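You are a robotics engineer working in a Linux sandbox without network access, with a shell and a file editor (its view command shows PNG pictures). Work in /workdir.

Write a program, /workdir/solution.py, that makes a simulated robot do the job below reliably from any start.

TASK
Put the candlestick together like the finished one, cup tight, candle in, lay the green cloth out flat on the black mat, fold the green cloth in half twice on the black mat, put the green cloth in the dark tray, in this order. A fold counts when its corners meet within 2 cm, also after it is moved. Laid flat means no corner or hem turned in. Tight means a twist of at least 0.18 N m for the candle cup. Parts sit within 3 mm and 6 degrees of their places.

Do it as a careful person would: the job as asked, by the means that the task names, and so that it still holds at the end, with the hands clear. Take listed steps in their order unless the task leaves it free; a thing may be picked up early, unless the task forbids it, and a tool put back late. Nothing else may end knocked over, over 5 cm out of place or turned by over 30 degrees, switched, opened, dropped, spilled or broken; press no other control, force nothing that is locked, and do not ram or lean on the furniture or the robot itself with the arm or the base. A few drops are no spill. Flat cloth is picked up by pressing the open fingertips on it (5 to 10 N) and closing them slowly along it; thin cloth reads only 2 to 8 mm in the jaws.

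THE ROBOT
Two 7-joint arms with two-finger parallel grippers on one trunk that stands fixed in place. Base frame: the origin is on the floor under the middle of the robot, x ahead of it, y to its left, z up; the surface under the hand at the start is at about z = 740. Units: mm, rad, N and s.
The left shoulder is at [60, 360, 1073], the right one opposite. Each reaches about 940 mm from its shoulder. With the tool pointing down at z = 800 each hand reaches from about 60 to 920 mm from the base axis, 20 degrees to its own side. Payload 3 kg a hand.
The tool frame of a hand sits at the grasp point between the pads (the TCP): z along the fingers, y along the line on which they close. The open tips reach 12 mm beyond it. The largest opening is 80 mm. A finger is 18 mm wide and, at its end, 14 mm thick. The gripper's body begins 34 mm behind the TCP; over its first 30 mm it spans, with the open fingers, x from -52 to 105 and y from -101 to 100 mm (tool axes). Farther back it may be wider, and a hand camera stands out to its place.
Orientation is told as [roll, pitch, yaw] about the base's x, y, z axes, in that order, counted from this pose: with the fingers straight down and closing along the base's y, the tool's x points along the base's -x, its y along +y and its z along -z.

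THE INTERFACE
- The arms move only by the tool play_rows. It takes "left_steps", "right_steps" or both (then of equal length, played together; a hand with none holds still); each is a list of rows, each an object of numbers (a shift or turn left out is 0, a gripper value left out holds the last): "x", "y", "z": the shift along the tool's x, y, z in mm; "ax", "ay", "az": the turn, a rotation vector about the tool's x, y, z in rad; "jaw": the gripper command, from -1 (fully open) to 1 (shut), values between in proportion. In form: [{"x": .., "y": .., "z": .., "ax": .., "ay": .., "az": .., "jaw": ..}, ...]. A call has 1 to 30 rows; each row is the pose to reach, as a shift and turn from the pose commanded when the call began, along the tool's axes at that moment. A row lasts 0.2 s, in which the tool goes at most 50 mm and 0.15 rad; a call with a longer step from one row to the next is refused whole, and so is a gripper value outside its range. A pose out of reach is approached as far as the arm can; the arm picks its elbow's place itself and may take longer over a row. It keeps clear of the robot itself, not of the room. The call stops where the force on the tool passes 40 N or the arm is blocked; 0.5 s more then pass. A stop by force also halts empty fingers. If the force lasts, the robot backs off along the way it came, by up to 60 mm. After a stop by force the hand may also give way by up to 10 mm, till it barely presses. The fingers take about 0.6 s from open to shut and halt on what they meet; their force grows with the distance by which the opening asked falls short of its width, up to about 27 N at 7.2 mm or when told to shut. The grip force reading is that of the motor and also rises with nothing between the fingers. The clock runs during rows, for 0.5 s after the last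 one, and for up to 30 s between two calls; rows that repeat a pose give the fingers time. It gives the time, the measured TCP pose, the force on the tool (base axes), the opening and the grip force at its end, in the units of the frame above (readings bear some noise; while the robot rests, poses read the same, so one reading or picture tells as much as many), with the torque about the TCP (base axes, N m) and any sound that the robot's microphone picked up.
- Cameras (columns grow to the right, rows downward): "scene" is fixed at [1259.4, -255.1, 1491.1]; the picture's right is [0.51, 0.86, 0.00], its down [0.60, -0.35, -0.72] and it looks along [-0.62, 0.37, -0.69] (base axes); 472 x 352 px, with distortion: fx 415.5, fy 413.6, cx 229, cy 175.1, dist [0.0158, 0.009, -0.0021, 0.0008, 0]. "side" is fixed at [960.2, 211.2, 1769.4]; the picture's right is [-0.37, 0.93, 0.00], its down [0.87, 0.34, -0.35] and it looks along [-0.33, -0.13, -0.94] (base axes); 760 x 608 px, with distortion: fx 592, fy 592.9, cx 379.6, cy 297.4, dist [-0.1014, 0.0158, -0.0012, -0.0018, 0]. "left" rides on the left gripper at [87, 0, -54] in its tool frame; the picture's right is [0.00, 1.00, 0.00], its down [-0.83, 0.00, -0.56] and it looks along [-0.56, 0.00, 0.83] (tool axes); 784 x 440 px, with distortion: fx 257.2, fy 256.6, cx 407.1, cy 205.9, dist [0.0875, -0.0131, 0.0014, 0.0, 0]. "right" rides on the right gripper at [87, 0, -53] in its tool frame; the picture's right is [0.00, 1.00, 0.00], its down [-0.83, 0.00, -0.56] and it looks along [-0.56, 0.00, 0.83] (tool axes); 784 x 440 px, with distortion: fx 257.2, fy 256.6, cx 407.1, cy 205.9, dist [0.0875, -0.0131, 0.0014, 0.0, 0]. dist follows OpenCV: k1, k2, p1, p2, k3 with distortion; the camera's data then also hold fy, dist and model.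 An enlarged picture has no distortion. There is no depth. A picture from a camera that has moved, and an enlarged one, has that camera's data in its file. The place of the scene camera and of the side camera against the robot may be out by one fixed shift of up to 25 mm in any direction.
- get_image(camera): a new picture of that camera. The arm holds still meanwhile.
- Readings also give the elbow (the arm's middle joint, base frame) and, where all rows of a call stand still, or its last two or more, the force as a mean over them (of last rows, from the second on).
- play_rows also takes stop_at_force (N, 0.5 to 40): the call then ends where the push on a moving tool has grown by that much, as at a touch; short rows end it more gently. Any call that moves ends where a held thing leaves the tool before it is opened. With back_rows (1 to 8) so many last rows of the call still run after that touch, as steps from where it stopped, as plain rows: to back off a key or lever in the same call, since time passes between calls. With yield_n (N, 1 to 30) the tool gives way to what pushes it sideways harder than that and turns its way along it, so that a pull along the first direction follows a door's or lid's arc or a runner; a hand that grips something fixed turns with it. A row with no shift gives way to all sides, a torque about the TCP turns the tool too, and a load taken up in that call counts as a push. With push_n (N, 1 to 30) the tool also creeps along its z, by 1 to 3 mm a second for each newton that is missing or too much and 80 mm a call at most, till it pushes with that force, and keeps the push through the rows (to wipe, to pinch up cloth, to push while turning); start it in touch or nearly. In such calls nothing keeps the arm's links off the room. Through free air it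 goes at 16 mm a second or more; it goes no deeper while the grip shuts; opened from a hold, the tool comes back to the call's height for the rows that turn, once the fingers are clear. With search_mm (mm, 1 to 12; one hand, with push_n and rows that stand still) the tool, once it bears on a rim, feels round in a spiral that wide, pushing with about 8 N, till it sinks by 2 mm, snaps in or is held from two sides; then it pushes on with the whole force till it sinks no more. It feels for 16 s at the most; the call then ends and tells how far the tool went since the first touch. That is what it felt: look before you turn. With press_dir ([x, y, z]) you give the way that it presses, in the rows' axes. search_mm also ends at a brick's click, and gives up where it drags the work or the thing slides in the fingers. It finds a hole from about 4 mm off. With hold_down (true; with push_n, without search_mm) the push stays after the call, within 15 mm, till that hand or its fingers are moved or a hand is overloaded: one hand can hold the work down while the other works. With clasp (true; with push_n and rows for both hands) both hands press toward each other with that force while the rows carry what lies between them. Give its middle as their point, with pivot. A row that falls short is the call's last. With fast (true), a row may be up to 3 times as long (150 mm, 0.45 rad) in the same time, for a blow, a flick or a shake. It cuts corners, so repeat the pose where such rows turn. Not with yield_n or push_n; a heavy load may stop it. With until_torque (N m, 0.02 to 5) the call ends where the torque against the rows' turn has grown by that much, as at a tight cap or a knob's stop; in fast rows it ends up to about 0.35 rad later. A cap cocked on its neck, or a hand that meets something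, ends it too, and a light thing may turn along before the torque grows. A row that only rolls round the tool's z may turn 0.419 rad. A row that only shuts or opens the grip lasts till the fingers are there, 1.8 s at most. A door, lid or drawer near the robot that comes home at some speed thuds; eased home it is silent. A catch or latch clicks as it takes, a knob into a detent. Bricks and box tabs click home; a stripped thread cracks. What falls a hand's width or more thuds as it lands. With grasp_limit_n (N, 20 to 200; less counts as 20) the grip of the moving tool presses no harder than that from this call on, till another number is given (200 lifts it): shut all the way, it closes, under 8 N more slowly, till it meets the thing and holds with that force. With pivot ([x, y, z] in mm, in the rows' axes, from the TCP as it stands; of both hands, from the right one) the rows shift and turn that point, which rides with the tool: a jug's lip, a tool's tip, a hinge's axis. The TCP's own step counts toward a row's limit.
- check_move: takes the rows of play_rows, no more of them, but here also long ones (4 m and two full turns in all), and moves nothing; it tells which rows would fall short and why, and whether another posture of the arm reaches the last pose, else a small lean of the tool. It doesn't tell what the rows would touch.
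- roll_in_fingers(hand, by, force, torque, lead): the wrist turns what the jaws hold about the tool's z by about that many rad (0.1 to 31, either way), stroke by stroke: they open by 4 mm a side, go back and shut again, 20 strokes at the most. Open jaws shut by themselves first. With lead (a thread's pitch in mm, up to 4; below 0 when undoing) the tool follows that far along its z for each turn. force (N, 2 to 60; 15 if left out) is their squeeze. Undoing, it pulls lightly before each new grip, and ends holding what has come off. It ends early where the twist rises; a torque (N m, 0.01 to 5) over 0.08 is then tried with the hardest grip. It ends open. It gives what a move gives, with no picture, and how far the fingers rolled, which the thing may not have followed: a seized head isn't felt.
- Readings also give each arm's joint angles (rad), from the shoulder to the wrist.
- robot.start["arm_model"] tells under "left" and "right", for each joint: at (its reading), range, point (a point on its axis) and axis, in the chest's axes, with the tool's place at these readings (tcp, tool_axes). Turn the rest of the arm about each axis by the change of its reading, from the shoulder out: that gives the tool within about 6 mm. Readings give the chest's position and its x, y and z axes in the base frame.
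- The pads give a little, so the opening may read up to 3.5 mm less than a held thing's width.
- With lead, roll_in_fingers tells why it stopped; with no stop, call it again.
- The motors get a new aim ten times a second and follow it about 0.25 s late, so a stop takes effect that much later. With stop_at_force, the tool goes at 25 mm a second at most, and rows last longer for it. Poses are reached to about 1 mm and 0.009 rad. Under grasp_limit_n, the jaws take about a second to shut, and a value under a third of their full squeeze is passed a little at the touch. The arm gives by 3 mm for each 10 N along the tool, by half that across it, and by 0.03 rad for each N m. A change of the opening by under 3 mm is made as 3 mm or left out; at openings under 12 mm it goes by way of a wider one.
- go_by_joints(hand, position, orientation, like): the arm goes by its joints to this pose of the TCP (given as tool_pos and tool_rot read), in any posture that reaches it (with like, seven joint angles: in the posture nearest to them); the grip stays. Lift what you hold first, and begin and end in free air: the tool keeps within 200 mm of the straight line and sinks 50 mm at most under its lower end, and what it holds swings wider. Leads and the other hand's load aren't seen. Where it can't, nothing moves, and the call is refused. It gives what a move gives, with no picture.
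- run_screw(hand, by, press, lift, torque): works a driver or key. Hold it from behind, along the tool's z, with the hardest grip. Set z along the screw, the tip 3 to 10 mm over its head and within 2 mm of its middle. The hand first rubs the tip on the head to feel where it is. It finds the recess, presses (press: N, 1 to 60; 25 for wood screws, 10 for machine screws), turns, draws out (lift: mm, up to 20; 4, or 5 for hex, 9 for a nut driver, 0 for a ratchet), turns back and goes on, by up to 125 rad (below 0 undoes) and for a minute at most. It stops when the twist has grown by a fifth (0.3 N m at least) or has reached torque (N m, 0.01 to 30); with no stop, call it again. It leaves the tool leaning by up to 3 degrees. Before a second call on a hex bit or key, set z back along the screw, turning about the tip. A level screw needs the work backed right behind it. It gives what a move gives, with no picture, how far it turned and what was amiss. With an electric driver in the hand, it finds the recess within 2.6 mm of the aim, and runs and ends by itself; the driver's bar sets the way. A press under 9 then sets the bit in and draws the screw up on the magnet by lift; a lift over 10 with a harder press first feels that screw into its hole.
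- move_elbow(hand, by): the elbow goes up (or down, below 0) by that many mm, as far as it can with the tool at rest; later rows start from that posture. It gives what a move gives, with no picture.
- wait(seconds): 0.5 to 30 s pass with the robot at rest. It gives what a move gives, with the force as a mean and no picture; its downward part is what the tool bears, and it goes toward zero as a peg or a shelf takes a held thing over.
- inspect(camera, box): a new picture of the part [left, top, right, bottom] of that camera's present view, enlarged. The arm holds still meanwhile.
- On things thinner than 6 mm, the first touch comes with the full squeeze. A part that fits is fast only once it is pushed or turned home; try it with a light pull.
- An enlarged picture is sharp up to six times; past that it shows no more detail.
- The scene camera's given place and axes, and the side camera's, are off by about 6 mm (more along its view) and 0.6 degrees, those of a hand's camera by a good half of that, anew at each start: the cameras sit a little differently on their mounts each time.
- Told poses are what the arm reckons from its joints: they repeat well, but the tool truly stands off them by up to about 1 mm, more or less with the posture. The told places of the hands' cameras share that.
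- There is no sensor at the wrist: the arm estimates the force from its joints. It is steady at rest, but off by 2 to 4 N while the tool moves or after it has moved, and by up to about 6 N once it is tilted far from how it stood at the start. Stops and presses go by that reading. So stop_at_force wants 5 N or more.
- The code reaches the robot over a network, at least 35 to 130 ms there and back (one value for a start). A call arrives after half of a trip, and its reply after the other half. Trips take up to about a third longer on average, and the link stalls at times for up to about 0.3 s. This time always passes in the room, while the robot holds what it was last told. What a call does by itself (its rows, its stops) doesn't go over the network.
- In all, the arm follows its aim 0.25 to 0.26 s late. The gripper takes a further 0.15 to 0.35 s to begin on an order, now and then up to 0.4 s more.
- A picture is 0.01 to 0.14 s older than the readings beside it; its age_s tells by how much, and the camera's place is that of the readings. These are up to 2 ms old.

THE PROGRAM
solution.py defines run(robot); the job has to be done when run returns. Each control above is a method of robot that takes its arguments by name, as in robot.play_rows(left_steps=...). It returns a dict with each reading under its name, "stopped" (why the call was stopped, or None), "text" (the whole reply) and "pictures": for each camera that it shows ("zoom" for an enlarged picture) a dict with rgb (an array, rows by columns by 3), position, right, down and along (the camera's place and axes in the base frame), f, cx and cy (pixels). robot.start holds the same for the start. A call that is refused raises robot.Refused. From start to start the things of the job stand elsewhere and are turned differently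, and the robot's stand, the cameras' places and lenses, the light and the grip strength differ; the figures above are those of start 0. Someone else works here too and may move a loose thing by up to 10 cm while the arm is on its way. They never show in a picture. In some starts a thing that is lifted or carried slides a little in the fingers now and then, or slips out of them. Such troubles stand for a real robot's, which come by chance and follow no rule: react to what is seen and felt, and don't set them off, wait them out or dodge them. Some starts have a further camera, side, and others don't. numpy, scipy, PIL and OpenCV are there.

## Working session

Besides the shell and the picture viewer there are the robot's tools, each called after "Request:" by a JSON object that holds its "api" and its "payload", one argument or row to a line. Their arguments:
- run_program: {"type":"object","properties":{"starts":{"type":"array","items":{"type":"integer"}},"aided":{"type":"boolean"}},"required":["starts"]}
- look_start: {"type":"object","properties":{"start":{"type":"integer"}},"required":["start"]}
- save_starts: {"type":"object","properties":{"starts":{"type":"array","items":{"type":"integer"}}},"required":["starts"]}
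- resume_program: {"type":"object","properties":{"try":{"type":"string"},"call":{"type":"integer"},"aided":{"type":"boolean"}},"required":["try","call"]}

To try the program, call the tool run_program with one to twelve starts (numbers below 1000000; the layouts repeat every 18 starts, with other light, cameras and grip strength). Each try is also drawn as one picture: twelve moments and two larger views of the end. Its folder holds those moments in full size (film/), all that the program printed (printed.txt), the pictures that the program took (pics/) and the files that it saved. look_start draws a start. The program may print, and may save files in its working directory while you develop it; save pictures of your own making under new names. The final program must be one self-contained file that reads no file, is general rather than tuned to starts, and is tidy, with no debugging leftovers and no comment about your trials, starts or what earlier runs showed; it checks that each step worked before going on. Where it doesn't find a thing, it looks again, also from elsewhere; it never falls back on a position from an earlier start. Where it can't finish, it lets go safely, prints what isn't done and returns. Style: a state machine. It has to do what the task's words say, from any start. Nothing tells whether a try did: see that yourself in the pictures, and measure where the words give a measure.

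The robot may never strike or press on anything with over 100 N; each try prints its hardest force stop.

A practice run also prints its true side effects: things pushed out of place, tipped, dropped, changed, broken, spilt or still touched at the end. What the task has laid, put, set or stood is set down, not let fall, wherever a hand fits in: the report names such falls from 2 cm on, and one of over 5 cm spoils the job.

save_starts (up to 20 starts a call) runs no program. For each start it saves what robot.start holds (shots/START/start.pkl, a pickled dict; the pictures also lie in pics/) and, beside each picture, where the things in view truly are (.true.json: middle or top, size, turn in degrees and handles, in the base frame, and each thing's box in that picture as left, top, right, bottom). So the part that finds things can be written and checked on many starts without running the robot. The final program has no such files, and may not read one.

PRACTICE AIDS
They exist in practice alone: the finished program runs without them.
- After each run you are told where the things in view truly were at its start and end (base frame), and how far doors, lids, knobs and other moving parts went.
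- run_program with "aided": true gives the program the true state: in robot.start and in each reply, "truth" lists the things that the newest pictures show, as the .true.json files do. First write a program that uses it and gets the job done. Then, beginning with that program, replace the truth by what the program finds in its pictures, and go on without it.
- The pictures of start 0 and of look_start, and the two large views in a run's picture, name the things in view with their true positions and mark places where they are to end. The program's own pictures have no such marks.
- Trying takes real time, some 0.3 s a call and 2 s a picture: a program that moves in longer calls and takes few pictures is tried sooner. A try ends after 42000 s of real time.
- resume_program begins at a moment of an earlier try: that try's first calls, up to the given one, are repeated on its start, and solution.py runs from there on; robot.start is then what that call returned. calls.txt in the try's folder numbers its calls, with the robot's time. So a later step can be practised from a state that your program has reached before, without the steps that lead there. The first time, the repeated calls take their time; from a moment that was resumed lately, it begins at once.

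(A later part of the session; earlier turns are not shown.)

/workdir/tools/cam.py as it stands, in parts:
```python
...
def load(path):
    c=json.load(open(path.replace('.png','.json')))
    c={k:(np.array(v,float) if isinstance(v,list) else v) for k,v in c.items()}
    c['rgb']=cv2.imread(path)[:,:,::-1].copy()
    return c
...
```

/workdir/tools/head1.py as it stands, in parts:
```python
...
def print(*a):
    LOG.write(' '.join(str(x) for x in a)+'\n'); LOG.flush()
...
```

```bash
cd /workdir; cat src/30_table.py src/50_bench.py
```

```text
# ---------------------------------------------------------------------------------------------------------------
# Seeing the table: colours, the mat, the tray and the cloth
# ---------------------------------------------------------------------------------------------------------------

def green(view):
    hue, saturation, value = view.hsv
    return (hue > 100) & (hue < 178) & (saturation > 0.2) & (saturation * value > 0.03)


def black(view):
    _, saturation, value = view.hsv
    return (saturation * value < 0.06) & (value < 0.36)


def brown(view):
    green_share, blue_share, _ = view.tint
    return closed((green_share < 1.0) & (blue_share > 1.15 * green_share), 2)


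def disc(radius):
    size = 2 * int(round(radius)) + 1
    return cv2.getStructuringElement(cv2.MORPH_ELLIPSE, (size, size))


def opened(mask, radius):
    return cv2.morphologyEx(mask.astype(np.uint8), cv2.MORPH_OPEN, disc(radius)) > 0


def closed(mask, radius):
    return cv2.morphologyEx(mask.astype(np.uint8), cv2.MORPH_CLOSE, disc(radius)) > 0


def grown(mask, radius):
    return cv2.dilate(mask.astype(np.uint8), disc(radius)) > 0


def patches(mask):
    """The connected patches of a mask, largest first."""
    count, labels, stats, _ = cv2.connectedComponentsWithStats(mask.astype(np.uint8))
    return [labels == k for k in sorted(range(1, count), key=lambda k: -stats[k, cv2.CC_STAT_AREA])[:40]]


def seen_as(colour, views, grid, z):
    """The cells of a level plane that have this colour in most of the views that show them."""
    points = at(grid.xy, z)
    shown = np.array([view.sees(points) for view in views])
    votes = np.array([view.sample(points, colour(view)) for view in views])
    return (votes * shown).sum(0) > 0.5 * shown.sum(0)


def cloth_pixels(view):
    """Green, with the white stripes that lie between or beside it."""
    hue, saturation, value = view.hsv
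    body = opened(green(view), 1)
    reach = view.focal[0] * 16.0 / (view.position[2] - TABLE_GUESS)
    gap = cv2.distanceTransform((~body).astype(np.uint8), cv2.DIST_L2, 3)
    mat_level = value[black(view) & (gap > reach) & (gap < 3 * reach)]
    bright = value > 1.6 * (np.median(mat_level) if len(mat_level) > 50 else 0.2)
    stripes = bright & ((saturation < 0.17) | ((hue > 55) & (hue < 190))) & (gap < reach)
    return closed(body | stripes, max(1, reach / 8)) & (view.hidden == 0)


def find_mat(views, table_z):
    """The large black square, roughly; None if no view shows it."""
    grid = Grid((350, -700), (1250, 700), 3.0)
    dark = seen_as(lambda view: black(view) | cloth_pixels(view), views, grid, table_z + MAT_THICKNESS)
    for patch in patches(opened(ndimage.binary_fill_holes(dark), 8)):
        mat = Rectangle.around(grid.xy[patch])
        if 250 < mat.size.min() and mat.size.max() < 520 and patch.sum() * grid.cell ** 2 > 0.8 * mat.size.prod():
            return mat
    return None


def mat_edge_pixels(view, mat, table_z, reach):
    """Pixels on the mat's edges, each with the number of its edge and the height of the rim that shows."""
    found = []
    offsets = np.linspace(-reach - 3, reach + 3, 61)
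    corners = mat.corners()
    for edge in range(4):
        start, end = corners[edge], corners[(edge + 1) % 4]
        outward = -left_of(unit(end - start))
        z = table_z + (0.0 if (view.position[:2] - start) @ outward > 0 else MAT_THICKNESS)
        feet = start + np.linspace(0.04, 0.96, 24)[:, None] * (end - start)
        points = at(feet[:, None] + offsets[:, None] * outward, z)
        levels = ndimage.uniform_filter1d(view.sample(points, view.rgb[..., 0]), 3, axis=1)
        for line, level, shown in zip(points, levels, view.sees(points, 6).all(1)):
            inside, outside = level[:6].mean(), level[-6:].mean()
            bright = level > (inside + outside) / 2
            steps = np.flatnonzero(np.diff(bright))
            if shown and inside < 85 and outside > 1.7 * inside and len(steps) == 1:
                k = steps[0]
                share = ((inside + outside) / 2 - level[k]) / (level[k + 1] - level[k])
                found.append((*view.project(line[k] + share * (line[k + 1] - line[k])), edge, z))
    return np.array(found).reshape(-1, 4)


def fit_mat_and_cameras(views, mat, table_z):
    """The mat's edges must coincide in all views: that tells how each hand's camera sits on its mount."""
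    spread = np.array([3.0, 3.0, 3.0, 0.006, 0.006, 0.006])

    def unpack(x):
        return Rectangle(x[:2], x[2:4], x[4] / 200), {hand: x[5 + 6 * k:11 + 6 * k] * spread
                                                      for k, hand in enumerate(HANDS)}

    def misses(x, marks):
        rectangle, errors = unpack(x)
        parts = [0.3 * x[5:]]
        for view, mark in zip(views, marks):
            if len(mark):
                local = rectangle.local(view.correct(errors[view.camera]).on_plane(mark[:, :2], mark[:, 3]))
                edge = mark[:, 2].astype(int)
                axis, sign = (edge + 1) % 2, np.array([-1, 1, 1, -1])[edge]
                parts.append(sign * local[np.arange(len(edge)), axis] - rectangle.size[axis] / 2)
        return np.concatenate(parts)

    x = np.r_[mat.centre, mat.size, mat.yaw * 200, np.zeros(12)]
    for reach in (16.0, 6.0, 3.0):
        marks = [mat_edge_pixels(view, unpack(x)[0], table_z, reach) for view in views]
        x = least_squares(misses, x, args=(marks,), loss="soft_l1", f_scale=0.4).x
        rest = misses(x, marks)[12:]
    mat, errors = unpack(x)
    for view in views:
        view.correct(errors[view.camera])
    if len(rest) < 100 or np.median(np.abs(rest)) > 1.0:
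        raise Setback("the mat's edges do not agree between the pictures")
    return mat, errors


def find_tray(views, table_z):
    """The rim of the dark tray, or None.  Only steep views count, for its floor shines in the others."""
    grid = Grid((450, -700), (1150, 800), 2.5)
    points = at(grid.xy, table_z + TRAY_RIM)
    shown = np.array([view.sees(points) & (np.linalg.norm(grid.xy - view.position[:2], axis=-1) < 480.0)
                      for view in views])
    votes = np.array([view.sample(points, brown(view)) > 0.5 for view in views]) & shown
    dark = ndimage.binary_fill_holes(votes.sum(0) > 0.7 * shown.sum(0))
    for patch in patches(opened(dark, 10)):
        tray = Rectangle.around(grid.xy[patch])
        if 190 < tray.size.min() and tray.size.max() < 260 and patch.sum() * grid.cell ** 2 > 0.9 * tray.size.prod():
            return tray
    return None


def map_table(views, mat, grid, table_z):
    """Where the table is, and how high things may stand on it: all space is solid that no view looks through."""
    bare = []
    for view in views:
        green_share, blue_share, _ = view.tint
        wood = (np.abs(green_share - 1.0) < 0.09) & (blue_share > 0.86) & (blue_share < 1.3)
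        mask = view.paint(wood.astype(np.uint8), at(grid.xy[mat.outside(grid.xy) < 3.0], table_z))
        bare.append(opened(mask | cloth_pixels(view), 2) & (view.hidden == 0))

    def looked_through(points):
        pixels = [np.clip(view.project(points), 0, view.size - 1).round().astype(int) for view in views]
        return sum(view.sees(points) & mask[spots[..., 1], spots[..., 0]]
                   for view, mask, spots in zip(views, bare, pixels))

    free = looked_through(at(grid.xy, table_z))
    wood = patches(opened(free > 1, 2))[0]
    hull = cv2.convexHull(np.argwhere(wood)[:, ::-1].astype(np.int32))
    columns = np.flatnonzero(wood.any(0))
    fronts = grid.xy[wood.argmax(0)[columns], columns]
    slope, start = siegelslopes(*fronts.T)
    top = (cv2.fillConvexPoly(np.zeros(grid.shape, np.uint8), hull, 1) > 0) & (grid.xy @ [1.0, -slope] >= start)
    solid, heights = opened(top & (free == 0), 1), np.zeros(grid.shape)
    for height in np.arange(10.0, 290.0, 10.0):
        heights[solid] = height
        solid[solid] = looked_through(at(grid.xy[solid], table_z + height)) == 0
    return top, heights


@dataclass
class Tip:
    """A point of the cloth's outline that is worth a pinch."""
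    point: np.ndarray
    inward: np.ndarray
    sides: np.ndarray  # the ways in which the outline leaves it
    likeness: float  # how well it looks like one of the cloth's own corners, up to 1


class Shape:
    """The cloth from above."""

    def __init__(self, view, z, around):
        self.grid = Grid(np.asarray(around) - 330, np.asarray(around) + 330, 1.0)
        points = at(self.grid.xy, z)
        found = patches(opened(closed(view.sample(points, cloth_pixels(view)) > 0.5, 2), 1.5))
        if not found or found[0].sum() < 3000:
            raise Setback("the cloth is not in view")
        self.mask = ndimage.binary_fill_holes(found[0])
        self.shown = view.sees(points)
        self.outline = self.grid.outline(self.mask)
        self.area = float(self.mask.sum())
        self.centre = self.grid.xy[self.mask].mean(0)
        colour = view.sample(points).astype(float) + 1
        paleness = colour[..., 0] / colour[..., 1]
        self.stripes = self.mask & (paleness > (np.percentile(paleness[self.mask], 35) + 1) / 2)

    @property
    def whole(self):
        return bool(self.shown[grown(self.mask, 3)].all())

    def covers(self, points):
        return self.grid.lookup(self.mask, points, False)

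    def tips(self, bluntest=2.45):
        ring = ndimage.gaussian_filter1d(self.outline, 1.5, axis=0, mode="wrap")
        back, ahead = np.roll(ring, 22, 0) - ring, np.roll(ring, -22, 0) - ring
        angles = np.arctan2(ahead[:, 0] * back[:, 1] - ahead[:, 1] * back[:, 0], (back * ahead).sum(1)) % (2 * math.pi)
        sharpest = ndimage.minimum_filter1d(angles, 25, mode="wrap")
        tips = []
        for k in np.flatnonzero((angles == sharpest) & (angles < bluntest)):
            around = np.roll(self.outline, 50 - k, 0)[:101]
            if self.grid.lookup(self.shown, around[50] + 8 * box_corners((-1, 1), (-1, 1), (0,))[:, :2]).all():
                near = around[40:61]
                point = near[np.argmin(near @ (unit(back[k]) + unit(ahead[k])))]
                sides = np.array([unit(around[80:92].mean(0) - around[55:62].mean(0)),
                                  unit(around[9:21].mean(0) - around[39:46].mean(0))])
                tips.append(Tip(point, unit(sides.sum(0)), sides, self.corner_likeness(point, sides)))
        return tips

    def hem_ends(self, tip):
        """How far the outline runs straight on from a tip: a point near the end of each long run."""
        ring = np.roll(self.outline, -np.argmin(np.linalg.norm(self.outline - tip.point, axis=1)), 0) - tip.point
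        ends = []
        for turning in (1, -1):
            run = ring[::turning]
            straight = [k for k in range(40, min(len(run) // 2, 330), 4) if norm(run[k]) < CLOTH_SIDE
                        and np.abs(run[:k] @ left_of(unit(run[k]))).max() < 8.0]
            if straight and norm(run[straight[-1]]) > 175.0:
                along = unit(run[straight[-1]])
                for back in (30.0, 70.0):
                    point = tip.point + run[np.argmin(np.abs(run[:straight[-1]] @ along - norm(run[straight[-1]]) + back))]
                    ends.append(Tip(point, turning * left_of(along), np.array([along, -along]), 0.0))
        return ends

    def weave(self, point):
        """The direction of the threads near a point, up to a quarter turn."""
        slopes = np.gradient(ndimage.gaussian_filter(self.stripes.astype(float), 2.0))
        slope = slopes[0] + 1j * slopes[1]
        weight = np.exp(-((self.grid.xy - point) ** 2).sum(-1) / 35.0 ** 2) * ~grown(~self.mask, 4)
        return float(np.angle((weight * slope ** 4 / (np.abs(slope) ** 2 + 1e-9)).sum()) / 4)

    def corner_likeness(self, point, sides):
        """A true corner is square, and the stripes run along one of its hems at their proper distances."""
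        along, across = np.meshgrid(np.arange(4.0, 46.0, 2.0), np.arange(1.0, 66.0, 1.0))
        best = 0.0
        for first, second in (sides, sides[::-1]):
            for slant in np.linspace(-0.2, 0.2, 5):
                spots = point + along[..., None] * first + (across + slant * along)[..., None] * second
                inside = self.covers(spots)
                seen = self.grid.lookup(self.stripes, spots, False)
                for start, scale in itertools.product((0.0, STRIPE_WIDTH), (0.86, 0.93, 1.0, 1.06)):
                    due = (across / scale + start) % STRIPE_PITCH < STRIPE_WIDTH
                    due &= inside & (across > 1.5 * start)
                    overlap = 2 * (seen & due).sum() / (seen.sum() + due.sum() + 1)
                    best = max(best, overlap * min(1.0, inside.mean() + 0.1))
        return best * math.exp(-(sides[0] @ sides[1] / 0.55) ** 2)


# ---------------------------------------------------------------------------------------------------------------
# Keeping clear of things
# ---------------------------------------------------------------------------------------------------------------

def hand_points(pose, opening, solids=slice(None)):
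    return pose.place(np.concatenate(hand_skin(4 * math.ceil(opening / 4))[solids]))


def forearm_points(hand, pose):
    """The underside of the wrist and of the forearm, with the elbow up."""
    wrist = wrist_of(hand, pose)
    span = min(norm(wrist - SHOULDER[hand]), ARM_SPAN)
    line = unit(wrist - SHOULDER[hand])
    along = (UPPER_ARM ** 2 - FOREARM ** 2 + span ** 2) / (2 * span)
    elbow = SHOULDER[hand] + along * line + math.sqrt(max(UPPER_ARM ** 2 - along ** 2, 0)) * unit(UP - line[2] * line)
    spine = np.r_[np.linspace(pose.point - WRIST_BACK * pose.axes[:, 2], wrist, 5), np.linspace(wrist, elbow, 16)]
    aside = at(left_of(unit(line[:2])), 0.0)
    rib = np.array([88.0 * math.cos(a) * aside - 64.0 * math.sin(a) * UP for a in np.linspace(0, math.pi, 11)])
    return (spine[:, None] + rib).reshape(-1, 3)


def gap_between_hands(poses, opening):
    left, right = (hand_points(poses[hand], opening)[::2] for hand in HANDS)
    return min(float(KDTree(left).query(right, distance_upper_bound=60.0)[0].min()), 60.0)


class Bench:
    """What is known of the table, and how the hands get about above it."""

    CRUISE = 320.0  # over the table: above all that stands within reach

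    def __init__(self, robot):
        self.arms = Arms(robot)
        self.table_z = TABLE_GUESS
        self.mat = self.tray = None
        self.grid = Grid((400, -750), (1150, 850), 5.0)
        self.top = np.ones(self.grid.shape, bool)  # where the table is
        self.padded = []  # the heights of the things that are not to be moved, with ever wider margins
        self.standing = {}  # the job's things, each as upright cylinders: (place, radius, height)

    @property
    def mat_z(self):
        return self.table_z + MAT_THICKNESS

    def spot(self, place):
        """The point of the table top, or of the mat, at a place."""
        return at(place, self.mat_z if self.mat.outside(place) < 0 else self.table_z)

    def room(self, points, ignore=()):
        """The least distance from these points to the things on the table, up to 30 mm."""
        height = points[:, 2] - self.table_z
        least = 30.0
        for margin, heights in self.padded:
            if np.any(height < self.grid.lookup(heights, points, -99.0)):
                least = margin - 5.0
                break
        for name, cylinders in self.standing.items():
            for place, radius, top in () if name in ignore else cylinders:
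                aside, above = np.linalg.norm(points[:, :2] - place, axis=1) - radius, height - top
                distance = np.hypot(np.maximum(aside, 0), np.maximum(above, 0)) + np.minimum(np.maximum(aside, above), 0)
                least = min(least, float(distance.min()))
        return least

    def note_heights(self, heights):
        self.padded = [(margin, np.where(tall > 0, tall + margin, -99.0)) for margin in (0.0, 5.0, 10.0, 20.0, 30.0)
                       for tall in [cv2.dilate(heights, disc(margin / self.grid.cell))]]

    def room_for(self, hand, pose, opening, ignore=()):
        return self.room(np.r_[hand_points(pose, opening), forearm_points(hand, pose)], ignore)

    def free_places(self, radius, wish, enough, ignore=()):
        """Places on the bare table for a round thing, best first: with enough room round it, and near a wish."""
        bare = self.top & (self.padded[0][1] < 0) & (self.mat.outside(self.grid.xy) > 0)
        room = (ndimage.distance_transform_edt(bare) - 0.5) * self.grid.cell
        for name, cylinders in self.standing.items():
            for place, wide, _ in () if name in ignore else cylinders:
                room = np.minimum(room, np.linalg.norm(self.grid.xy - place, axis=-1) - wide)
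        places, room = self.grid.xy[room > radius + 4.0], room[room > radius + 4.0] - radius
        return places[np.argsort(0.05 * np.linalg.norm(places - wish, axis=1) - np.minimum(room, enough))]

    def resting(self, pose, opening, z, hover=0.0):
        """The pose raised or lowered till the fingertips hover over a plane, the rest of the hand clear of it."""
        tips = hand_points(pose, opening, slice(2))[:, 2].min() - z - hover
        body = hand_points(pose, opening, slice(2, None))[:, 2].min() - z - 6.0
        return pose.moved(-UP * min(tips, body))

    def aloft(self, hand, point, yaw):
        pose = within_reach(hand, at(point, self.table_z + self.CRUISE), yaw, most=1.0)
        if pose is None:
            raise Setback("a place is out of reach")
        return pose

    def rise(self, *hands):
        """Straight up to cruising height."""
        low = [hand for hand in hands if self.arms.aim[hand].point[2] < self.table_z + self.CRUISE - 15.0]
        paths = {}
        for hand in low:
            here = self.arms.aim[hand]
            top = here.at_height(self.table_z + self.CRUISE)
            paths[hand] = [drawn_in(hand, here.blend(top, 0.4)), drawn_in(hand, top, 10.0)]
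        if paths:
            self.arms.follow(paths, step=44.0)

    def parking(self, hand, yaw=None):
        side = 310.0 if hand == "left" else -390.0
        middle = 90.0 if self.mat is None else self.mat.centre[1]
        return Pose((530.0, middle + side, self.table_z + self.CRUISE), self.arms.aim[hand].yaw if yaw is None else yaw)

    def park(self, *hands):
        self.rise(*hands)
        away = [hand for hand in hands if norm(self.arms.aim[hand].point - self.parking(hand).point) > 20.0]
        paths = {}
        for hand in away:
            spot = self.parking(hand)
            low, high = heading(hand, spot.point) + np.array(YAW_RANGE[hand])
            paths[hand] = [self.parking(hand, np.clip(spot.yaw, low, high))]
        if paths:
            self.arms.follow(paths, step=44.0)

    def cruise(self, hand, pose, **options):
        """Up, and across to a pose at cruising height; wide turns are made on the spot, where they go faster."""
        self.rise(hand)
        here = self.arms.aim[hand]
        turn = pose.yaw - here.yaw
        on_the_way = max(norm(pose.point - here.point) / 44.0 * Arms.TURN_PER_ROW - norm(pose.lean - here.lean), 0.3)
        first = here.turned(turn - math.copysign(on_the_way, turn))
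        path = [first, pose] if abs(turn) > on_the_way + 0.5 and yaw_allowed(hand, first) else [pose]
        if self.arms.move(hand, *path, step=44.0, **options):
            raise Setback("the " + hand + " hand was stopped on its way")

    def overhead(self, hand, point, height=400.0):
        """The pose from which the hand's camera looks straight down on a point."""
        for lean in np.arange(0.4, 0.75, 0.05):
            pose = Pose(np.zeros(3), math.pi if hand == "right" else -math.pi, (lean, 0.0))
            pose = pose.to(at(point, self.table_z + height) - pose.place([87.0, 0.0, -54.0]))
            if reach_left(hand, pose) > 8.0:
                return pose
        return self.overhead(hand, point - 20.0 * way(heading(hand, point)), height)

    def looks_from(self, hand, poses):
        self.park(*(other for other in HANDS if other != hand))
        views = []
        for pose in poses:
            self.cruise(hand, pose, width=80.0)
            views.append(self.arms.look(hand))
        return views

    def look_beside_mat(self, shift=0.0):
        """Views from all round of the table on the right of the mat."""
        middle = self.mat.centre + shift
        poses = [self.aloft("right", middle + offset, yaw) for offset, yaw in
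                 (((-10, -150), -1.2), ((-130, -130), 0.0), ((-130, -360), 0.0), ((-90, -650), 1.4))]
        return self.looks_from("right", poses + [self.overhead("right", middle + [30, -310], 385.0)])

    def find_mat(self):
        views = [self.arms.look(hand) for hand in HANDS]
        for hand, yaw in itertools.product(HANDS, (0.0, -0.9, 0.9)):
            self.mat = find_mat(views, self.table_z)
            if self.mat:
                return views
            views += self.looks_from(hand, [self.parking(hand, yaw)])
        raise Setback("the black mat is not to be seen")

    def touch_mat(self, views):
        """Feel the table's height, on a part of the mat that is in plain view."""
        arms, grid = self.arms, self.grid
        bare = seen_as(lambda view: black(view) & ~cloth_pixels(view), views, grid, self.mat_z)
        room = grid.cell * ndimage.distance_transform_edt(bare & (self.mat.outside(grid.xy) < 0))
        merit = np.minimum(room, 40.0) - 0.02 * np.linalg.norm(grid.xy - self.mat.place([-140.0, -40.0]), axis=-1)
        spot = grid.xy[np.unravel_index(np.argmax(merit), grid.shape)]
        touching = Pose(at(spot, self.mat_z + TIP), -1.1)
        self.cruise("right", self.aloft("right", spot, touching.yaw), width=0.0)
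        arms.move("right", touching.moved(UP * 25.0))
        stopped = arms.move("right", touching.moved(-UP * 20.0), step=3.0, stop_at_force=8.0)
        felt = arms.pose("right").point[2] - TIP - MAT_THICKNESS
        self.rise("right")
        if not stopped:
            raise Setback("the table was not felt")
        self.table_z = felt

    def survey(self):
        """Find the mat, the tray and all that stands about, and how the cameras sit.  Gives the parts' stances."""
        self.rise(*HANDS)
        views = self.find_mat()
        middle = self.mat.centre
        views += self.looks_from("left", [self.overhead("left", middle + [-15, 40]),
                                          self.aloft("left", middle + [-150, 300], 0.0)])
        self.park("left")
        self.touch_mat(views)
        beside = self.look_beside_mat()
        views += beside + self.looks_from("right", [self.overhead("right", middle + [-15, -20]),
                                                    self.aloft("right", middle + [-20, -170], 1.57)])
        self.mat, self.arms.camera_error = fit_mat_and_cameras(views, self.mat, self.table_z)
        self.tray = find_tray(views, self.table_z)
        if self.tray is None:
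            raise Setback("the dark tray is not to be seen")
        self.top, heights = map_table(views, self.mat, self.grid, self.table_z)
        parts = find_parts(beside, PARTS, self.table_z)
        for part, stance in parts.items():
            heights[np.linalg.norm(self.grid.xy - stance.place, axis=-1) < part.radius + 16.0] = 0.0
        outside = self.tray.outside(self.grid.xy)
        heights[outside < 15.0] = 0.0
        heights[(outside < 2.5) & (outside > -7.5)] = TRAY_RIM
        self.note_heights(np.where(heights > 180.0, 280.0, heights))
        return parts
```

```bash
cd /workdir; cat dev/lib.py dev/dbg.py dev/res.py dev/cloth3.py tools/states.py tools/build.py tools/seq.py tools/sel.py; ls runs; ls runs/016_start0 runs/016_start0/* | head -80
```

```text
import time as _time, sys as _sys, traceback as _tb
STARTS=[[546.9, 179.5, 1081.0], [503.3, 237.9, 984.0], [531.1, 264.3, 994.3], [599.8, 357.1, 1027.2], [628.7, 208.8, 1005.8], [649.5, 241.4, 1083.2], [544.0, 266.3, 1034.1], [646.2, 227.4, 1089.8], [591.4, 168.0, 984.3], [476.9, 203.0, 1015.7], [470.5, 206.8, 1028.1], [578.8, 224.2, 1091.5], [488.5, 215.4, 990.8], [652.1, 199.1, 1008.7], [555.9, 170.2, 1036.3], [479.8, 198.8, 1085.2], [625.7, 274.0, 1054.8], [611.1, 245.1, 990.0]]
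def which(robot): return int(np.argmin(np.linalg.norm(np.array(STARTS)-robot.start['left_tool_pos'],axis=1)))
np.set_printoptions(suppress=True,precision=1,linewidth=200)
_T0=_time.time()
def log(*a):
    with open('log.txt','a') as f: print(*a,file=f)
class Spy:
    def __init__(s,robot):
        s.r=robot; s.start=robot.start; s.Refused=robot.Refused; s.n=0; s.truth={}; s.clock=0; s.note(robot.start)
    def note(s,r):
        if r.get('truth'): s.truth={t['name']:t for t in r['truth']}
    def __getattr__(s,name):
        f=getattr(s.r,name)
        def g(**k):
            s.n+=1; r=f(**k); s.note(r); s.clock=r.get('clock',s.clock)
            opts={a:b for a,b in k.items() if not a.endswith('_steps')}
            line=f'  #{s.n} {name} {opts} t={s.clock} rt={_time.time()-_T0:.0f}'
            for h in HANDS:
                if h+'_steps' in k and h+'_tool_pos' in r: line+=f" |{h[0]} n{len(k[h+'_steps'])} {r[h+'_tool_pos']} {r[h+'_tool_rot']} F{r[h+'_ft_force']} T{r[h+'_torque']} w{r[h+'_width']} g{r[h+'_gripper_force']}"
            extra=[l for l in r['text'].split('\n') if l and not l.startswith(('clock','left_','right_','chest','left joints','right joints'))]
            if name not in('get_image','inspect') and extra: line+=' >> '+' / '.join(extra)[:400]
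            log(line); return r
        return g
def resumed(robot):
    spy=Spy(robot)
    if not all(h in robot.start.get('pictures',{}) for h in HANDS):
        pics={h:spy.get_image(camera=h)['pictures'][h] for h in HANDS}
        spy.start=dict(robot.start,pictures=pics)
    return spy
_shots=[0]
def top_picture(spy,view,shape,label,z):
    t=spy.truth.get('green cloth',{}); L=CLOTH_SIDE
    log(label,'area',round(shape.area/L/L,2),'truth',t.get('own_corners'),t.get('lies_open')); r=Rectangle.around(shape.outline); log('RECT',_shots[0]+1,spy.n,r.centre,r.size,round(r.yaw,2),round(shape.area/r.size.prod(),3),'top',t.get('top_z'))
    im=np.ascontiguousarray(view.sample(at(shape.grid.xy,z)))
    px=lambda p:tuple(int(q) for q in (np.asarray(p)[:2]-shape.grid.low)[::-1])
    tips=shape.tips()
    for p in tips: cv2.circle(im,px(p.point),7,(255,0,0))
    for p in t.get('own_corners',[]): cv2.drawMarker(im,px(p),(255,0,255),cv2.MARKER_TILTED_CROSS,7)
    im=np.ascontiguousarray(im[::-1,::-1][110:-110,110:-110])
    for p in tips:
        if p.likeness>0.4: u,v=px(p.point); cv2.putText(im,f'{p.likeness*10:.0f}',(549-u+6,549-v+6),0,0.6,(255,255,0),2)
    cv2.putText(im,f"{label} {shape.area/L/L:.2f} {t.get('lies_open')} #{spy.n}",(3,20),0,0.7,(255,255,0),2)
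    _shots[0]+=1; cv2.imwrite(f'top_{_shots[0]:02d}.png',im[:,:,::-1])
def watch_cloth(spy):
    init=Shape.__init__
    def keep(self,view,z,around): self.view=view; self.z=z; init(self,view,z,around)
    Shape.__init__=keep
    def wrapm(name,after):
        f=getattr(ClothWork,name)
        def g(self,*a,**k):
            log('>',name,*[x for x in a if isinstance(x,(str,float))]); r=f(self,*a,**k); after(self,a,r); return r
        setattr(ClothWork,name,g)
    wrapm('look',lambda s,a,r: (top_picture(spy,r.view,r,getattr(s,'label',''),r.z),setattr(s,'label','again')))
    wrapm('pinch',lambda s,a,r: log('pinched',{h:(s.arms.width(h),g.pose.point[:2],g.inward,round(g.pose.yaw,1)) for h,g in a[0].items()}))
    wrapm('stretch',lambda s,a,r: log('span',round(r)))
    for n in ('spread','trail','fold_first','fold_second','stow','fetch'): wrapm(n,lambda s,a,r,n=n: setattr(s,'label',n if n!='spread' else 'toward' if s.turn_over else 'away'))
def quick_survey(b):
    a=b.arms
    views=[a.view(a.reading['pictures'][h],h) for h in HANDS]
    b.mat=find_mat(views,b.table_z); c=b.mat.centre
    b.park('left','right')
    for p in [b.overhead('left',c+[-15,20]),Pose(at(c+[-60,230],1060),-1.57)]:
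        b.cruise('left',p); views.append(a.look('left'))
    b.park('left')
    for p in [Pose(at(c+[-130,-130],1060),0),Pose(at(c+[-20,-170],1060),1.57),b.overhead('right',c+[-15,-20])]:
        b.cruise('right',p); views.append(a.look('right'))
    b.mat,a.camera_error=fit_mat_and_cameras(views,b.mat,b.table_z)
    log('mat',b.mat,{h:np.r_[e[:3],e[3:]*1000] for h,e in a.camera_error.items()})
    b.tray=Rectangle(c+[-5,310],np.array([225.,225]),0)
    o=b.tray.outside(b.grid.xy); b.note_heights(np.where((o<0)&(o>-8),25.0,0.0)); b.top=b.grid.xy[...,0]>560
def clear_foot(b,spy,foot):
    a=b.arms; S=np.array([612.,b.mat.centre[1]-435]); y=0.3
    b.cruise('right',Pose(at(foot,1060),y),width=30); a.move('right',Pose(at(foot,866),y)); a.jaws(0,'right')
    a.move('right',Pose(at(foot,1000),y),Pose(at(S,1000),y),Pose(at(S,872),y),step=30); a.move('right',Pose(at(S,866),y),step=3); a.jaws(40,'right'); b.rise('right')
    b.standing['foot']=[(S,46,26),(S,4,141)]
def side_shot(spy,b,name,pts):
    a=b.arms; b.park('right'); p=np.mean(pts,0)
    b.cruise('left',Pose(at(p+[-215,0],1060),-math.pi,(0.45,0)),width=80); a.move('left',Pose(at(p+[-125,0],810),-math.pi,(0.45,0)))
    v=a.zoom('left',np.r_[at(pts,740),at(pts,790)]); cv2.imwrite(f'side_{name}.png',v.rgb[:,:,::-1]); b.rise('left')
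def restore(robot):
    t=min(STATES,key=lambda t:abs(t-robot.start['clock'])); spec,c,E=STATES[t]; c=np.array(c); log('STATE',spec,robot.start['clock'])
    spy=Spy(robot); r=spy.wait(seconds=0.5); pics={h:spy.get_image(camera=h)['pictures'][h] for h in HANDS}; spy.start=dict(r,pictures=pics)
    b=Bench(spy); watch_cloth(spy); w=ClothWork(b); b.mat=Rectangle(c,np.array([360.,360]),0.); b.arms.camera_error={h:np.array(e) for h,e in E.items()}
    b.tray=Rectangle(c+[-5,310],np.array([225.,225]),0); o=b.tray.outside(b.grid.xy); b.note_heights(np.where((o<0)&(o>-8),25.0,0.0)); b.top=b.grid.xy[...,0]>545
    return spec,spy,b,w
def corners(spy): return np.array(spy.truth['green cloth']['own_corners'])
def report(spy,label):
    c=corners(spy); D=lambda n:max(norm((a-b)[:n]) for a,b in itertools.combinations(c,2))
    print(label,f'D2 {D(2):.0f} D3 {D(3):.0f}',str((c-[0,0,742]).astype(int).tolist()).replace(' ',''))
_n=[0]
def snap(b,hand,point,size,name=''):
    v=b.arms.zoom(hand,np.array(point,float)+size/2*box_corners((-1,1),(-1,1),(-1,1))); _n[0]+=1
    im=np.ascontiguousarray(v.rgb[:,:,::-1]); 
    if v.axes[2,1]>0: im=np.ascontiguousarray(im[::-1,::-1])
    cv2.putText(im,name,(4,22),0,0.8,(0,255,255),2); cv2.imwrite(f'snap_{_n[0]:02d}.png',im)
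def side_pose(cam,target,hand='right'):
    """tool pose with the camera at cam, looking about level at target (camera on the side away from the target, fingers leaning toward it)"""
    d=np.array(target,float)-cam; a=angle_of(d); pitch=math.atan2(-d[2],norm(d[:2])); lean=max(0.,math.pi/2-pitch-0.594-0.25)
    lo=heading(hand,cam)+YAW_RANGE[hand][0]; p=Pose(np.zeros(3),lo+(a-lo)%(2*math.pi),lean*way(a)); return p.to(np.array(cam,float)-p.place([87.,0,-54]))
def true_D(spy):
    c=np.array(spy.truth['green cloth']['own_corners']); return max(norm(a-b) for a,b in itertools.combinations(c,2))
def run(robot):
    k=which(robot); spy=Spy(robot); b=Bench(spy); watch_cloth(spy); w=ClothWork(b)
    try:
        quick_survey(b); b.cruise('right',Pose((700,b.mat.centre[1]-260,1060),0.3)); b.arms.look('right')
        clear_foot(b,spy,np.array(spy.truth['candlestick foot']['centre'][:2]))
        stage=0; cycle=0; trips=0; n=0
        while _time.time()-_T0<BUDGET+500*(stage>0):
            try:
                if stage==0:
                    s=w.look(); n+=1
                    if w.lies_flat(s) or (n>7 and s.area>0.95*CLOTH_SIDE**2):
                        v=(k+cycle)%4; cycle+=1; trips=0; n=0
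                        w.SIDEWAYS=v<3; w.PIN=v==1; w.REGRIP=v==2; w.SECOND_OPENING=[50.,55.][(k//4+cycle)%2]
                        log('V',['drag','pin','regrip','edge'][v],w.SECOND_OPENING)
                        w.fold_first(s); stage=1
                    else: w.open_further(s)
                elif stage==1:
                    s=w.look('left',b.mat.centre+[-60,0],360.); r=Rectangle.around(s.outline)
                    if r.size[0]>185 or r.size[1]>325: stage=0; continue
                    w.fold_second(s); stage=2
                elif stage==2:
                    s=w.look('left',b.mat.centre+[-30,50],300.)
                    if true_D(spy)>45: stage=0; continue
                    w.stow(s); stage=3
                else:
                    s=w.look('left',b.tray.centre,260.); trips+=1
                    if true_D(spy)<32 and trips<3:
                        w.SIDEWAYS=True; w.REGRIP=False; w.PIN=(k+trips)%2==0; log('V','again pin' if w.PIN else 'again drag'); w.fetch(s); stage=2
                    else:
                        w.let_go=[]; w.areas=[]; w.shake_out(s,s.tips()); stage=0
            except Setback as e:
                log('SETBACK',e); w.label='setback'; w.put_down()
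                if stage==3 or 'nothing' not in str(e): stage=0
                w.REGRIP=False
    except Exception:
        log(_tb.format_exc()); print(_tb.format_exc()[-200:])
BUDGET=4200
# writes dev/states.py: clock -> (mat, camera errors) for resumed runs
import sys,re,glob
exec(open('/workdir/tools/off.py').read())
out={}
for spec in sys.argv[1:]:
    run,call=spec.split(':'); L=open(f'/workdir/runs/{run}/log.txt').read().split('\n')
    t=float(re.search(r' t=([\d.]+)',[l for l in L if l.startswith(f'  #{call} ')][0])[1])
    m=[l for l in L if l.startswith('mat')][0]; c=[float(x) for x in re.search(r'centre=array\(\[(.*?)\]',m)[1].split(',')]
    out[t]=(spec,c,{h:[round(float(x),5) for x in e] for h,e in cam_errors(run).items()})
open('/workdir/dev/states.py','w').write('STATES='+repr(out)+'\n'); print({t:v[0] for t,v in out.items()})
import sys,glob
parts=sorted(glob.glob('/workdir/src/*.py'))+[f'/workdir/dev/{a}.py' for a in sys.argv[1:]]
s=''.join(open(p).read().rstrip('\n')+'\n\n\n' for p in parts).rstrip('\n')+'\n'
compile(s,'solution.py','exec')
open('/workdir/solution.py','w').write(s); print(len(s.split('\n')),'lines')

import symtable,builtins
_src=open('/workdir/solution.py').read(); _t=symtable.symtable(_src,'s','exec')
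_top={s.get_name() for s in _t.get_symbols() if s.is_assigned() or s.is_imported() or s.is_namespace()}|set(dir(builtins))
def _walk(t):
    for s in t.get_symbols():
        if s.is_referenced() and s.is_global() and s.get_name() not in _top: print('UNDEFINED',s.get_name(),'in',t.get_name())
    for c in t.get_children(): _walk(c)
_walk(_t)
if 'run' not in _top: print('NO run')
import sys,glob,re,ast,numpy as np,itertools
np.set_printoptions(suppress=True,precision=0,linewidth=200)
for d in sorted(glob.glob(f'/workdir/runs/{sys.argv[1]}_start*'),key=lambda d:int(d.split('start')[-1])):
    out=[]; packs=[]
    for l in open(d+'/log.txt'):
        if l.startswith('V '): out.append('|'); packs.append(l.strip())
        m=re.match(r'(\S*) ?area (\S+) truth (\[.*\]) (\S+)',l)
        if m:
            lab=m[1]; c=np.array(ast.literal_eval(m[3]))
            if lab.startswith(('fold','tray','pat','stow','move','fetch')):
                D=max(np.linalg.norm(a-b) for a,b in itertools.combinations(c,2))
                if lab=='fold_first':
                    o=np.argsort(c[:,1]); packs.append(f'F1 {c[o[0]]-c[o[1]]} {c[o[2]]-c[o[3]]}')
                else: packs.append(f'{lab[:6]} D{D:.0f} x{c[:,0]-c[:,0].mean()} y{c[:,1]-c[:,1].mean()} z{c[:,2]-742}'.replace('.','').replace('  ',' '))
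            else: out.append(f'{lab[:4]}:{float(m[4])*100:.0f}' if m[4]!='None' else lab)
        if l.startswith('RECT') and packs and lab.startswith(('fold','stow','fetch')): packs[-1]+=' '+' '.join(l.split()[1:2])+'#'+l.split('] [')[1].replace(']','')[:40].rstrip()
        if l.startswith('SETBACK'): out.append('!'+l.split()[3][:5])
    print(d.split('start')[-1],' '.join(out))
    for p in packs: print('     ',p)
# montage of top pictures whose label matches: sel.py run regex width cols [crop]
import sys,glob,re,cv2,numpy as np
run,rx,w,cols=sys.argv[1],sys.argv[2],int(sys.argv[3]),int(sys.argv[4]); crop=int(sys.argv[5]) if len(sys.argv)>5 else 0
ims=[]
for d in sorted(glob.glob(f'/workdir/runs/{run}_start*'),key=lambda d:int(d.split('start')[-1])):
    n=0; V=''
    for l in open(d+'/log.txt'):
        if l.startswith('V '): V=l[2:].strip()
        m=re.match(r'(\S*) ?area (\S+) truth',l)
        if m:
            n+=1
            if re.search(rx,m[1]+' '+m[2]):
                im=cv2.imread(f'{d}/top_{n:02d}.png'); im=im[crop:im.shape[0]-crop,crop:im.shape[1]-crop]; im=cv2.resize(im,(w,w),interpolation=cv2.INTER_AREA)
                cv2.putText(im,f"{d.split('start')[-1]}/{n} {V}",(3,w-6),0,0.5,(0,255,255),1); ims.append(im)
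ims+=[ims[0]*0]*(-len(ims)%cols)
cv2.imwrite('/workdir/view/a.png',np.vstack([np.hstack(ims[i:i+cols]) for i in range(0,len(ims),cols)]))
002_start0
003_start0
003_start2
004_start0
005_start0
005_start1
005_start2
005_start4
005_start5
005_start6
006_start16
006_start2
006_start4
006_start5
006_start7
006_start8
007_start0
007_start1
007_start10
007_start11
007_start2
007_start3
007_start4
007_start5
007_start6
007_start7
007_start8
007_start9
008_start8
009_start0
009_start1
009_start10
009_start11
009_start2
009_start3
009_start4
009_start5
009_start6
009_start7
009_start8
009_start9
010_start0
011_start0
011_start1
011_start10
011_start11
011_start2
011_start3
011_start4
011_start5
011_start6
011_start7
011_start8
011_start9
012_start0
012_start1
012_start10
012_start11
012_start2
012_start3
012_start4
012_start5
012_start6
012_start7
012_start8
012_start9
013_start0
013_start1
013_start11
013_start17
013_start2
013_start3
013_start4
013_start5
013_start6
013_start7
013_start8
013_start9
014_start0
014_start1
014_start10
014_start12
014_start13
014_start2
014_start3
014_start4
014_start5
014_start6
014_start7
014_start8
015_start0
015_start1
015_start10
015_start11
015_start2
015_start3
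015_start4
015_start5
015_start6
015_start7
015_start8
015_start9
016_start0
016_start1
016_start10
016_start11
016_start2
016_start3
016_start4
016_start5
016_start6
016_start7
016_start8
016_start9
runs/016_start0/calls.txt
runs/016_start0/film.png
runs/016_start0/log.txt
runs/016_start0/printed.txt
runs/016_start0/solution.py
runs/016_start0/top_01.png
runs/016_start0/top_02.png
runs/016_start0/top_03.png
runs/016_start0/top_04.png
runs/016_start0/top_05.png
runs/016_start0/top_06.png
runs/016_start0/top_07.png
runs/016_start0/top_08.png
runs/016_start0/top_09.png
runs/016_start0/top_10.png
runs/016_start0/top_11.png
runs/016_start0/top_12.png
runs/016_start0/top_13.png
runs/016_start0/top_14.png
runs/016_start0/top_15.png
runs/016_start0/top_16.png
runs/016_start0/top_17.png

runs/016_start0:
calls.txt
film
film.png
log.txt
pics
printed.txt
solution.py
top_01.png
top_02.png
top_03.png
top_04.png
top_05.png
top_06.png
top_07.png
top_08.png
top_09.png
top_10.png
top_11.png
top_12.png
top_13.png
top_14.png
top_15.png
top_16.png
top_17.png

runs/016_start0/film:
00_0s.png
01_25s.png
02_51s.png
03_87s.png
04_120s.png
05_159s.png
06_201s.png
07_255s.png
08_316s.png
09_441s.png
10_550s.png
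11_675s.png

runs/016_start0/pics:
000_left.json
000_left.png
000_right.json
000_right.png
000_scene.json
000_scene.png
000_side.json
000_side.png
005_left.json
005_left.png
008_left.json
008_left.png
011_right.json
011_right.png
014_right.json
014_right.png
```

```bash
cd /workdir; python tools/seq.py 016 | cut -c1-190; python tools/sel.py 016 'fold_second' 260 6 70; python - <<'E'
import json,glob
d=json.load(open(glob.glob('/workdir/shots/0/pics/*side*.true.json')[0]))
for t in (d if isinstance(d,list) else d.get('things',d)):
    if 'cloth' in str(t)[:60] or 'tray' in str(t)[:60]: print(t)
E
```

```text
0 :20 trai:34 away:67 towa:98 | agai:35 away:50 away:43 trai:26 away:43 trai:33 away:63 towa:95 | agai:30
      V drag 55.0
      F1 [ 5. -2.  1.] [ 5. -1. -4.] 5#150.8 302.6 -0.0 0.974 top 756.0
      fold_s D161 x[ 46 -52 -70 76] y[-90 10 23 58] z[2 4 1 1] 6#170.7 261.2 0.5 0.688 top 778.0
      V pin 50.0
      F1 [  8. -14.   7.] [ -7. -22.   0.] 15#150.3 311.6 -0.04 0.941 top 756.0
      fold_s D165 x[-23 75 -8 -44] y[ -5 -78 65 19] z[28 1 1 10] 16#141.3 253.8 0.39 0.736 top 786.0
1 :20 trai:29 away:47 away:80 away:99 towa:97 away:96 !close setb:97 | !close setb:41 !close setb:42 !close setb:42 !close setb:43 !close setb:43 !close setb:43 !close setb:42 !close setb:42
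      V pin 55.0
      F1 [ 32. -25.   6.] [-74. -11.   0.] 9#174.4 285.4 0.17 0.723 top 773.0
2 :20 trai:34 towa:72 away:99 towa:97 | agai:26 away:41 away:45 trai:32 away:80 away:98 towa:96 away:95 | agai:37
      V regrip 55.0
      F1 [  5.  -1. -13.] [ 11. -16.  20.] 6#151.7 300.5 -0.0 0.977 top 768.0
      fold_s D58 x[-13 -9 -4 25] y[-10 -13 -7 31] z[17 1 1 3] 7#157.5 156.1 -0.02 0.949 top 764.0
      V edge 50.0
      F1 [-11. -36. -19.] [-22. -14.  -7.] 16#159.6 312.2 -0.01 0.911 top 766.0
      fold_s D225 x[-99 30 25 44] y[-106 -16  82  41] z[ 6 1 1 24] 17#292.7 164.8 0.53 0.679 top 772.0
3 :20 trai:37 towa:33 !were setb:31 trai:29 away:40 away:63 towa:97 | agai:35 trai:37 away:42 away:48 away:74 towa:96
      V edge 55.0
      F1 [27. -9.  2.] [  1. -12.  -2.] 9#159.4 312.4 0.18 0.909 top 757.0
      fold_s D200 x[-56 46 40 -29] y[-102  70  60 -28] z[ 5 1 5 -1] 10#243.1 195.8 -0.02 0.65 top 772.0
4 :20 trai:31 away:87 towa:97 | agai:36 away:72 away:95 towa:94 away:98 | agai:29 away:58 away:39 trai:35
      V drag 50.0
      F1 [17. -3.  7.] [  7. -10.  -8.] 5#150.  305.8 0.13 0.96 top 762.0
      fold_s D169 x[ 59 -45 -68 55] y[-96  8 16 72] z[7 2 1 1] 6#192.3 234.6 -0.15 0.686 top 777.0
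      V pin 55.0
      F1 [  5. -14.   0.] [-17.  -9.  -6.] 12#151.1 307.1 -0.18 0.952 top 759.0
      fold_s D176 x[ 64 40 -50 -55] y[-100  74  14  10] z[1 1 6 1] 13#163.  246.4 -0.03 0.641 top 782.0
5 :20 trai:35 away:74 towa:94 away:97 | !of setb:27 trai:27 trai:35 away:57 towa:97 | agai:35 away:68 towa:98 |
      V pin 50.0
      F1 [ 0. -1.  5.] [  5. -16.  23.] 6#152.7 300.  -0.0 0.972 top 766.0
      fold_s D36 x[-17  1  3 12] y[ 2 -12 -12 22] z[5 5 2 1] 7#154.3 166.1 0.07 0.928 top 770.0
      stow D32 x[-13  3  6  5] y[ 9 -10 -16 16] z[13 10 6 6] 8#162. 160. 0.0 0.903 top 774.0
      V regrip 55.0
      F1 [ 5. -4. -4.] [ 5. -5.  0.] 14#152.6 301.5 0.01 0.964 top 755.0
      fold_s D183 x[-66 -50 76 39] y[ 23  7 -92 62] z[ 5 13 4 1] 15#185.7 236.7 -0.1 0.701 top 775.0
      V edge 50.0
      F1 [-4. -6.  5.] [-3. -7.  0.] 19#153.2 303.2 -0.01 0.96 top 758.0
      fold_s D39 x[ -5 -15  0 19] y[ -8 -12 16  5] z[ 1 10 5 3] 20#170.7 154.7 0.11 0.894 top 769.0
6 :20 trai:34 away:50 towa:99 away:99 towa:97 away:99 | agai:35 away:55 away:50 trai:37 away:48 away:86 towa:95 |
      V regrip 50.0
      F1 [  2. -11.  -8.] [ 2. -4. -1.] 8#149.7 305.  -0.01 0.965 top 756.0
      fold_s D153 x[ 51 -51 -60 59] y[-91 15 15 62] z[ 1 11 2 1] 9#185.1 241.3 -0.07 0.687 top 778.0
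      V edge 55.0
      F1 [ -1. -15. -21.] [ 4. -3.  1.] 17#152. 302. 0.0 0.979 top 764.0
      fold_s D46 x[ 17 14 -17 -14] y[21 -3 -9 -8] z[13 23 7 1] 18#166.3 171.8 -0.09 0.856 top 770.0
7 :20 trai:33 away:49 trai:38 away:42 away:51 trai:33 away:66 away:82 towa:97 | agai:28 trai:37 towa:55 away:53
      V edge 50.0
      F1 [ 5. -7. -1.] [ 28. -40.  11.] 11#152. 303. 0.0 0.976 top 761.0
      fold_s D124 x[ 16 18 -74 42] y[ 48 42 -34 -56] z[ 1  3 -25  3] 12#237.7 142.6 0.14 0.718 top 775.0
8 :20 trai:37 towa:71 away:98 towa:98 | trai:24 trai:22 trai:31 away:36 away:62 away:52 !close setb:51 away:77
      V drag 55.0
      F1 [  2.  -4. -11.] [ 1. -6.  2.] 6#151.5 302.1 0.01 0.981 top 756.0
      fold_s D27 x[-10  4  2  5] y[11 -8 -7 4] z[17 4 2 1] 7#162.6 160.7 -0.11 0.917 top 765.0
      stow D36 x[-12  7  2  2] y[ 21 -7 -10 -4] z[22 13 11 8] 8#162.5 162.7 0.09 0.894 top 769.0
9 :20 trai:31 away:55 away:75 trai:32 away:97 towa:97 away:98 | agai:23 trai:33 away:54 away:32 towa:96 away:99 towa:98
      V pin 55.0
      F1 [-2. -1. 15.] [ 17. -15.  29.] 9#150.9 302.7 0.0 0.977 top 772.0
      fold_s D109 x[ -5  8 -31 28] y[ 54  6 -8 -50] z[ 1 4 21 3] 10#133.2 202.7 0.22 0.768 top 790.0
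10 :20 trai:34 towa:72 away:99 towa:98 | agai:30 away:73 towa:97 | agai:29 trai:33 away:55 away:60 towa:96 away:98 |
      V regrip 55.0
      F1 [-4. -3.  6.] [ -7. -11.   1.] 6#151.9 305.  0.01 0.971 top 756.0
      fold_s D84 x[-43  6 28 10] y[ 26 -18 -19 11] z[7 1 1 1] 7#190.7 179.5 -0.17 0.786 top 774.0
      V edge 50.0
      F1 [ 3. -2. -6.] [ 1. -5. 14.] 11#153. 300. 0.0 0.972 top 760.0
      fold_s D103 x[-25 -22 27 19] y[-12  1 57 -46] z[ 3 15 5 1] 12#188. 194. 0.0 0.714 top 786.0
      V drag 55.0
      F1 [19. -1. 16.] [ -2. -10.  -1.] 19#151.7 309.1 0.12 0.958 top 759.0
      fold_s D61 x[-16 -12 22  6] y[ 17  4 -25  3] z[23 1 1 8] 20#167.1 182.6 0.22 0.832 top 765.0
11 :20 trai:36 away:49 away:86 towa:97 | agai:31 away:28 trai:26 trai:30 away:55 towa:96 away:96 away:99 | agai:29
      V edge 55.0
      F1 [  4. -10.  -1.] [ 8. -6. -1.] 6#151.5 303.3 0.01 0.954 top 755.0
      fold_s D102 x[-14 12 20 -18] y[-15 15 47 -48] z[4 1 8 1] 7#191.  179.2 0.22 0.797 top 776.0
      V drag 50.0
      F1 [-12. -12.  -9.] [-18.  -3.  -3.] 16#152.5 305.  -0.11 0.956 top 757.0
      fold_s D88 x[-34 -6  9 32] y[ 30 36 -37 -28] z[2 9 6 8] 17#159.8 208.5 -0.06 0.78 top 784.0
{'name': 'green cloth', 'centre': [759.0, 109.0, 764.0], 'corners': [[746.0, -4.0, 750.0], [810.0, 224.0, 747.0], [726.0, 224.0, 752.0], [735.0, -6.0, 757.0]], 'top_z': 807.0, 'own_corners': [[753.0, 122.0, 743.0], [726.0, 14.0, 744.0], [723.0, 123.0, 762.0], [767.0, 234.0, 743.0]], 'lies_open': 0.2, 'box': [304, 344, 430, 436]}
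{'name': 'dark tray', 'top': [755.0, 400.0, 745.0], 'size': [212.0, 212.0], 'yaw': -90.0}
```

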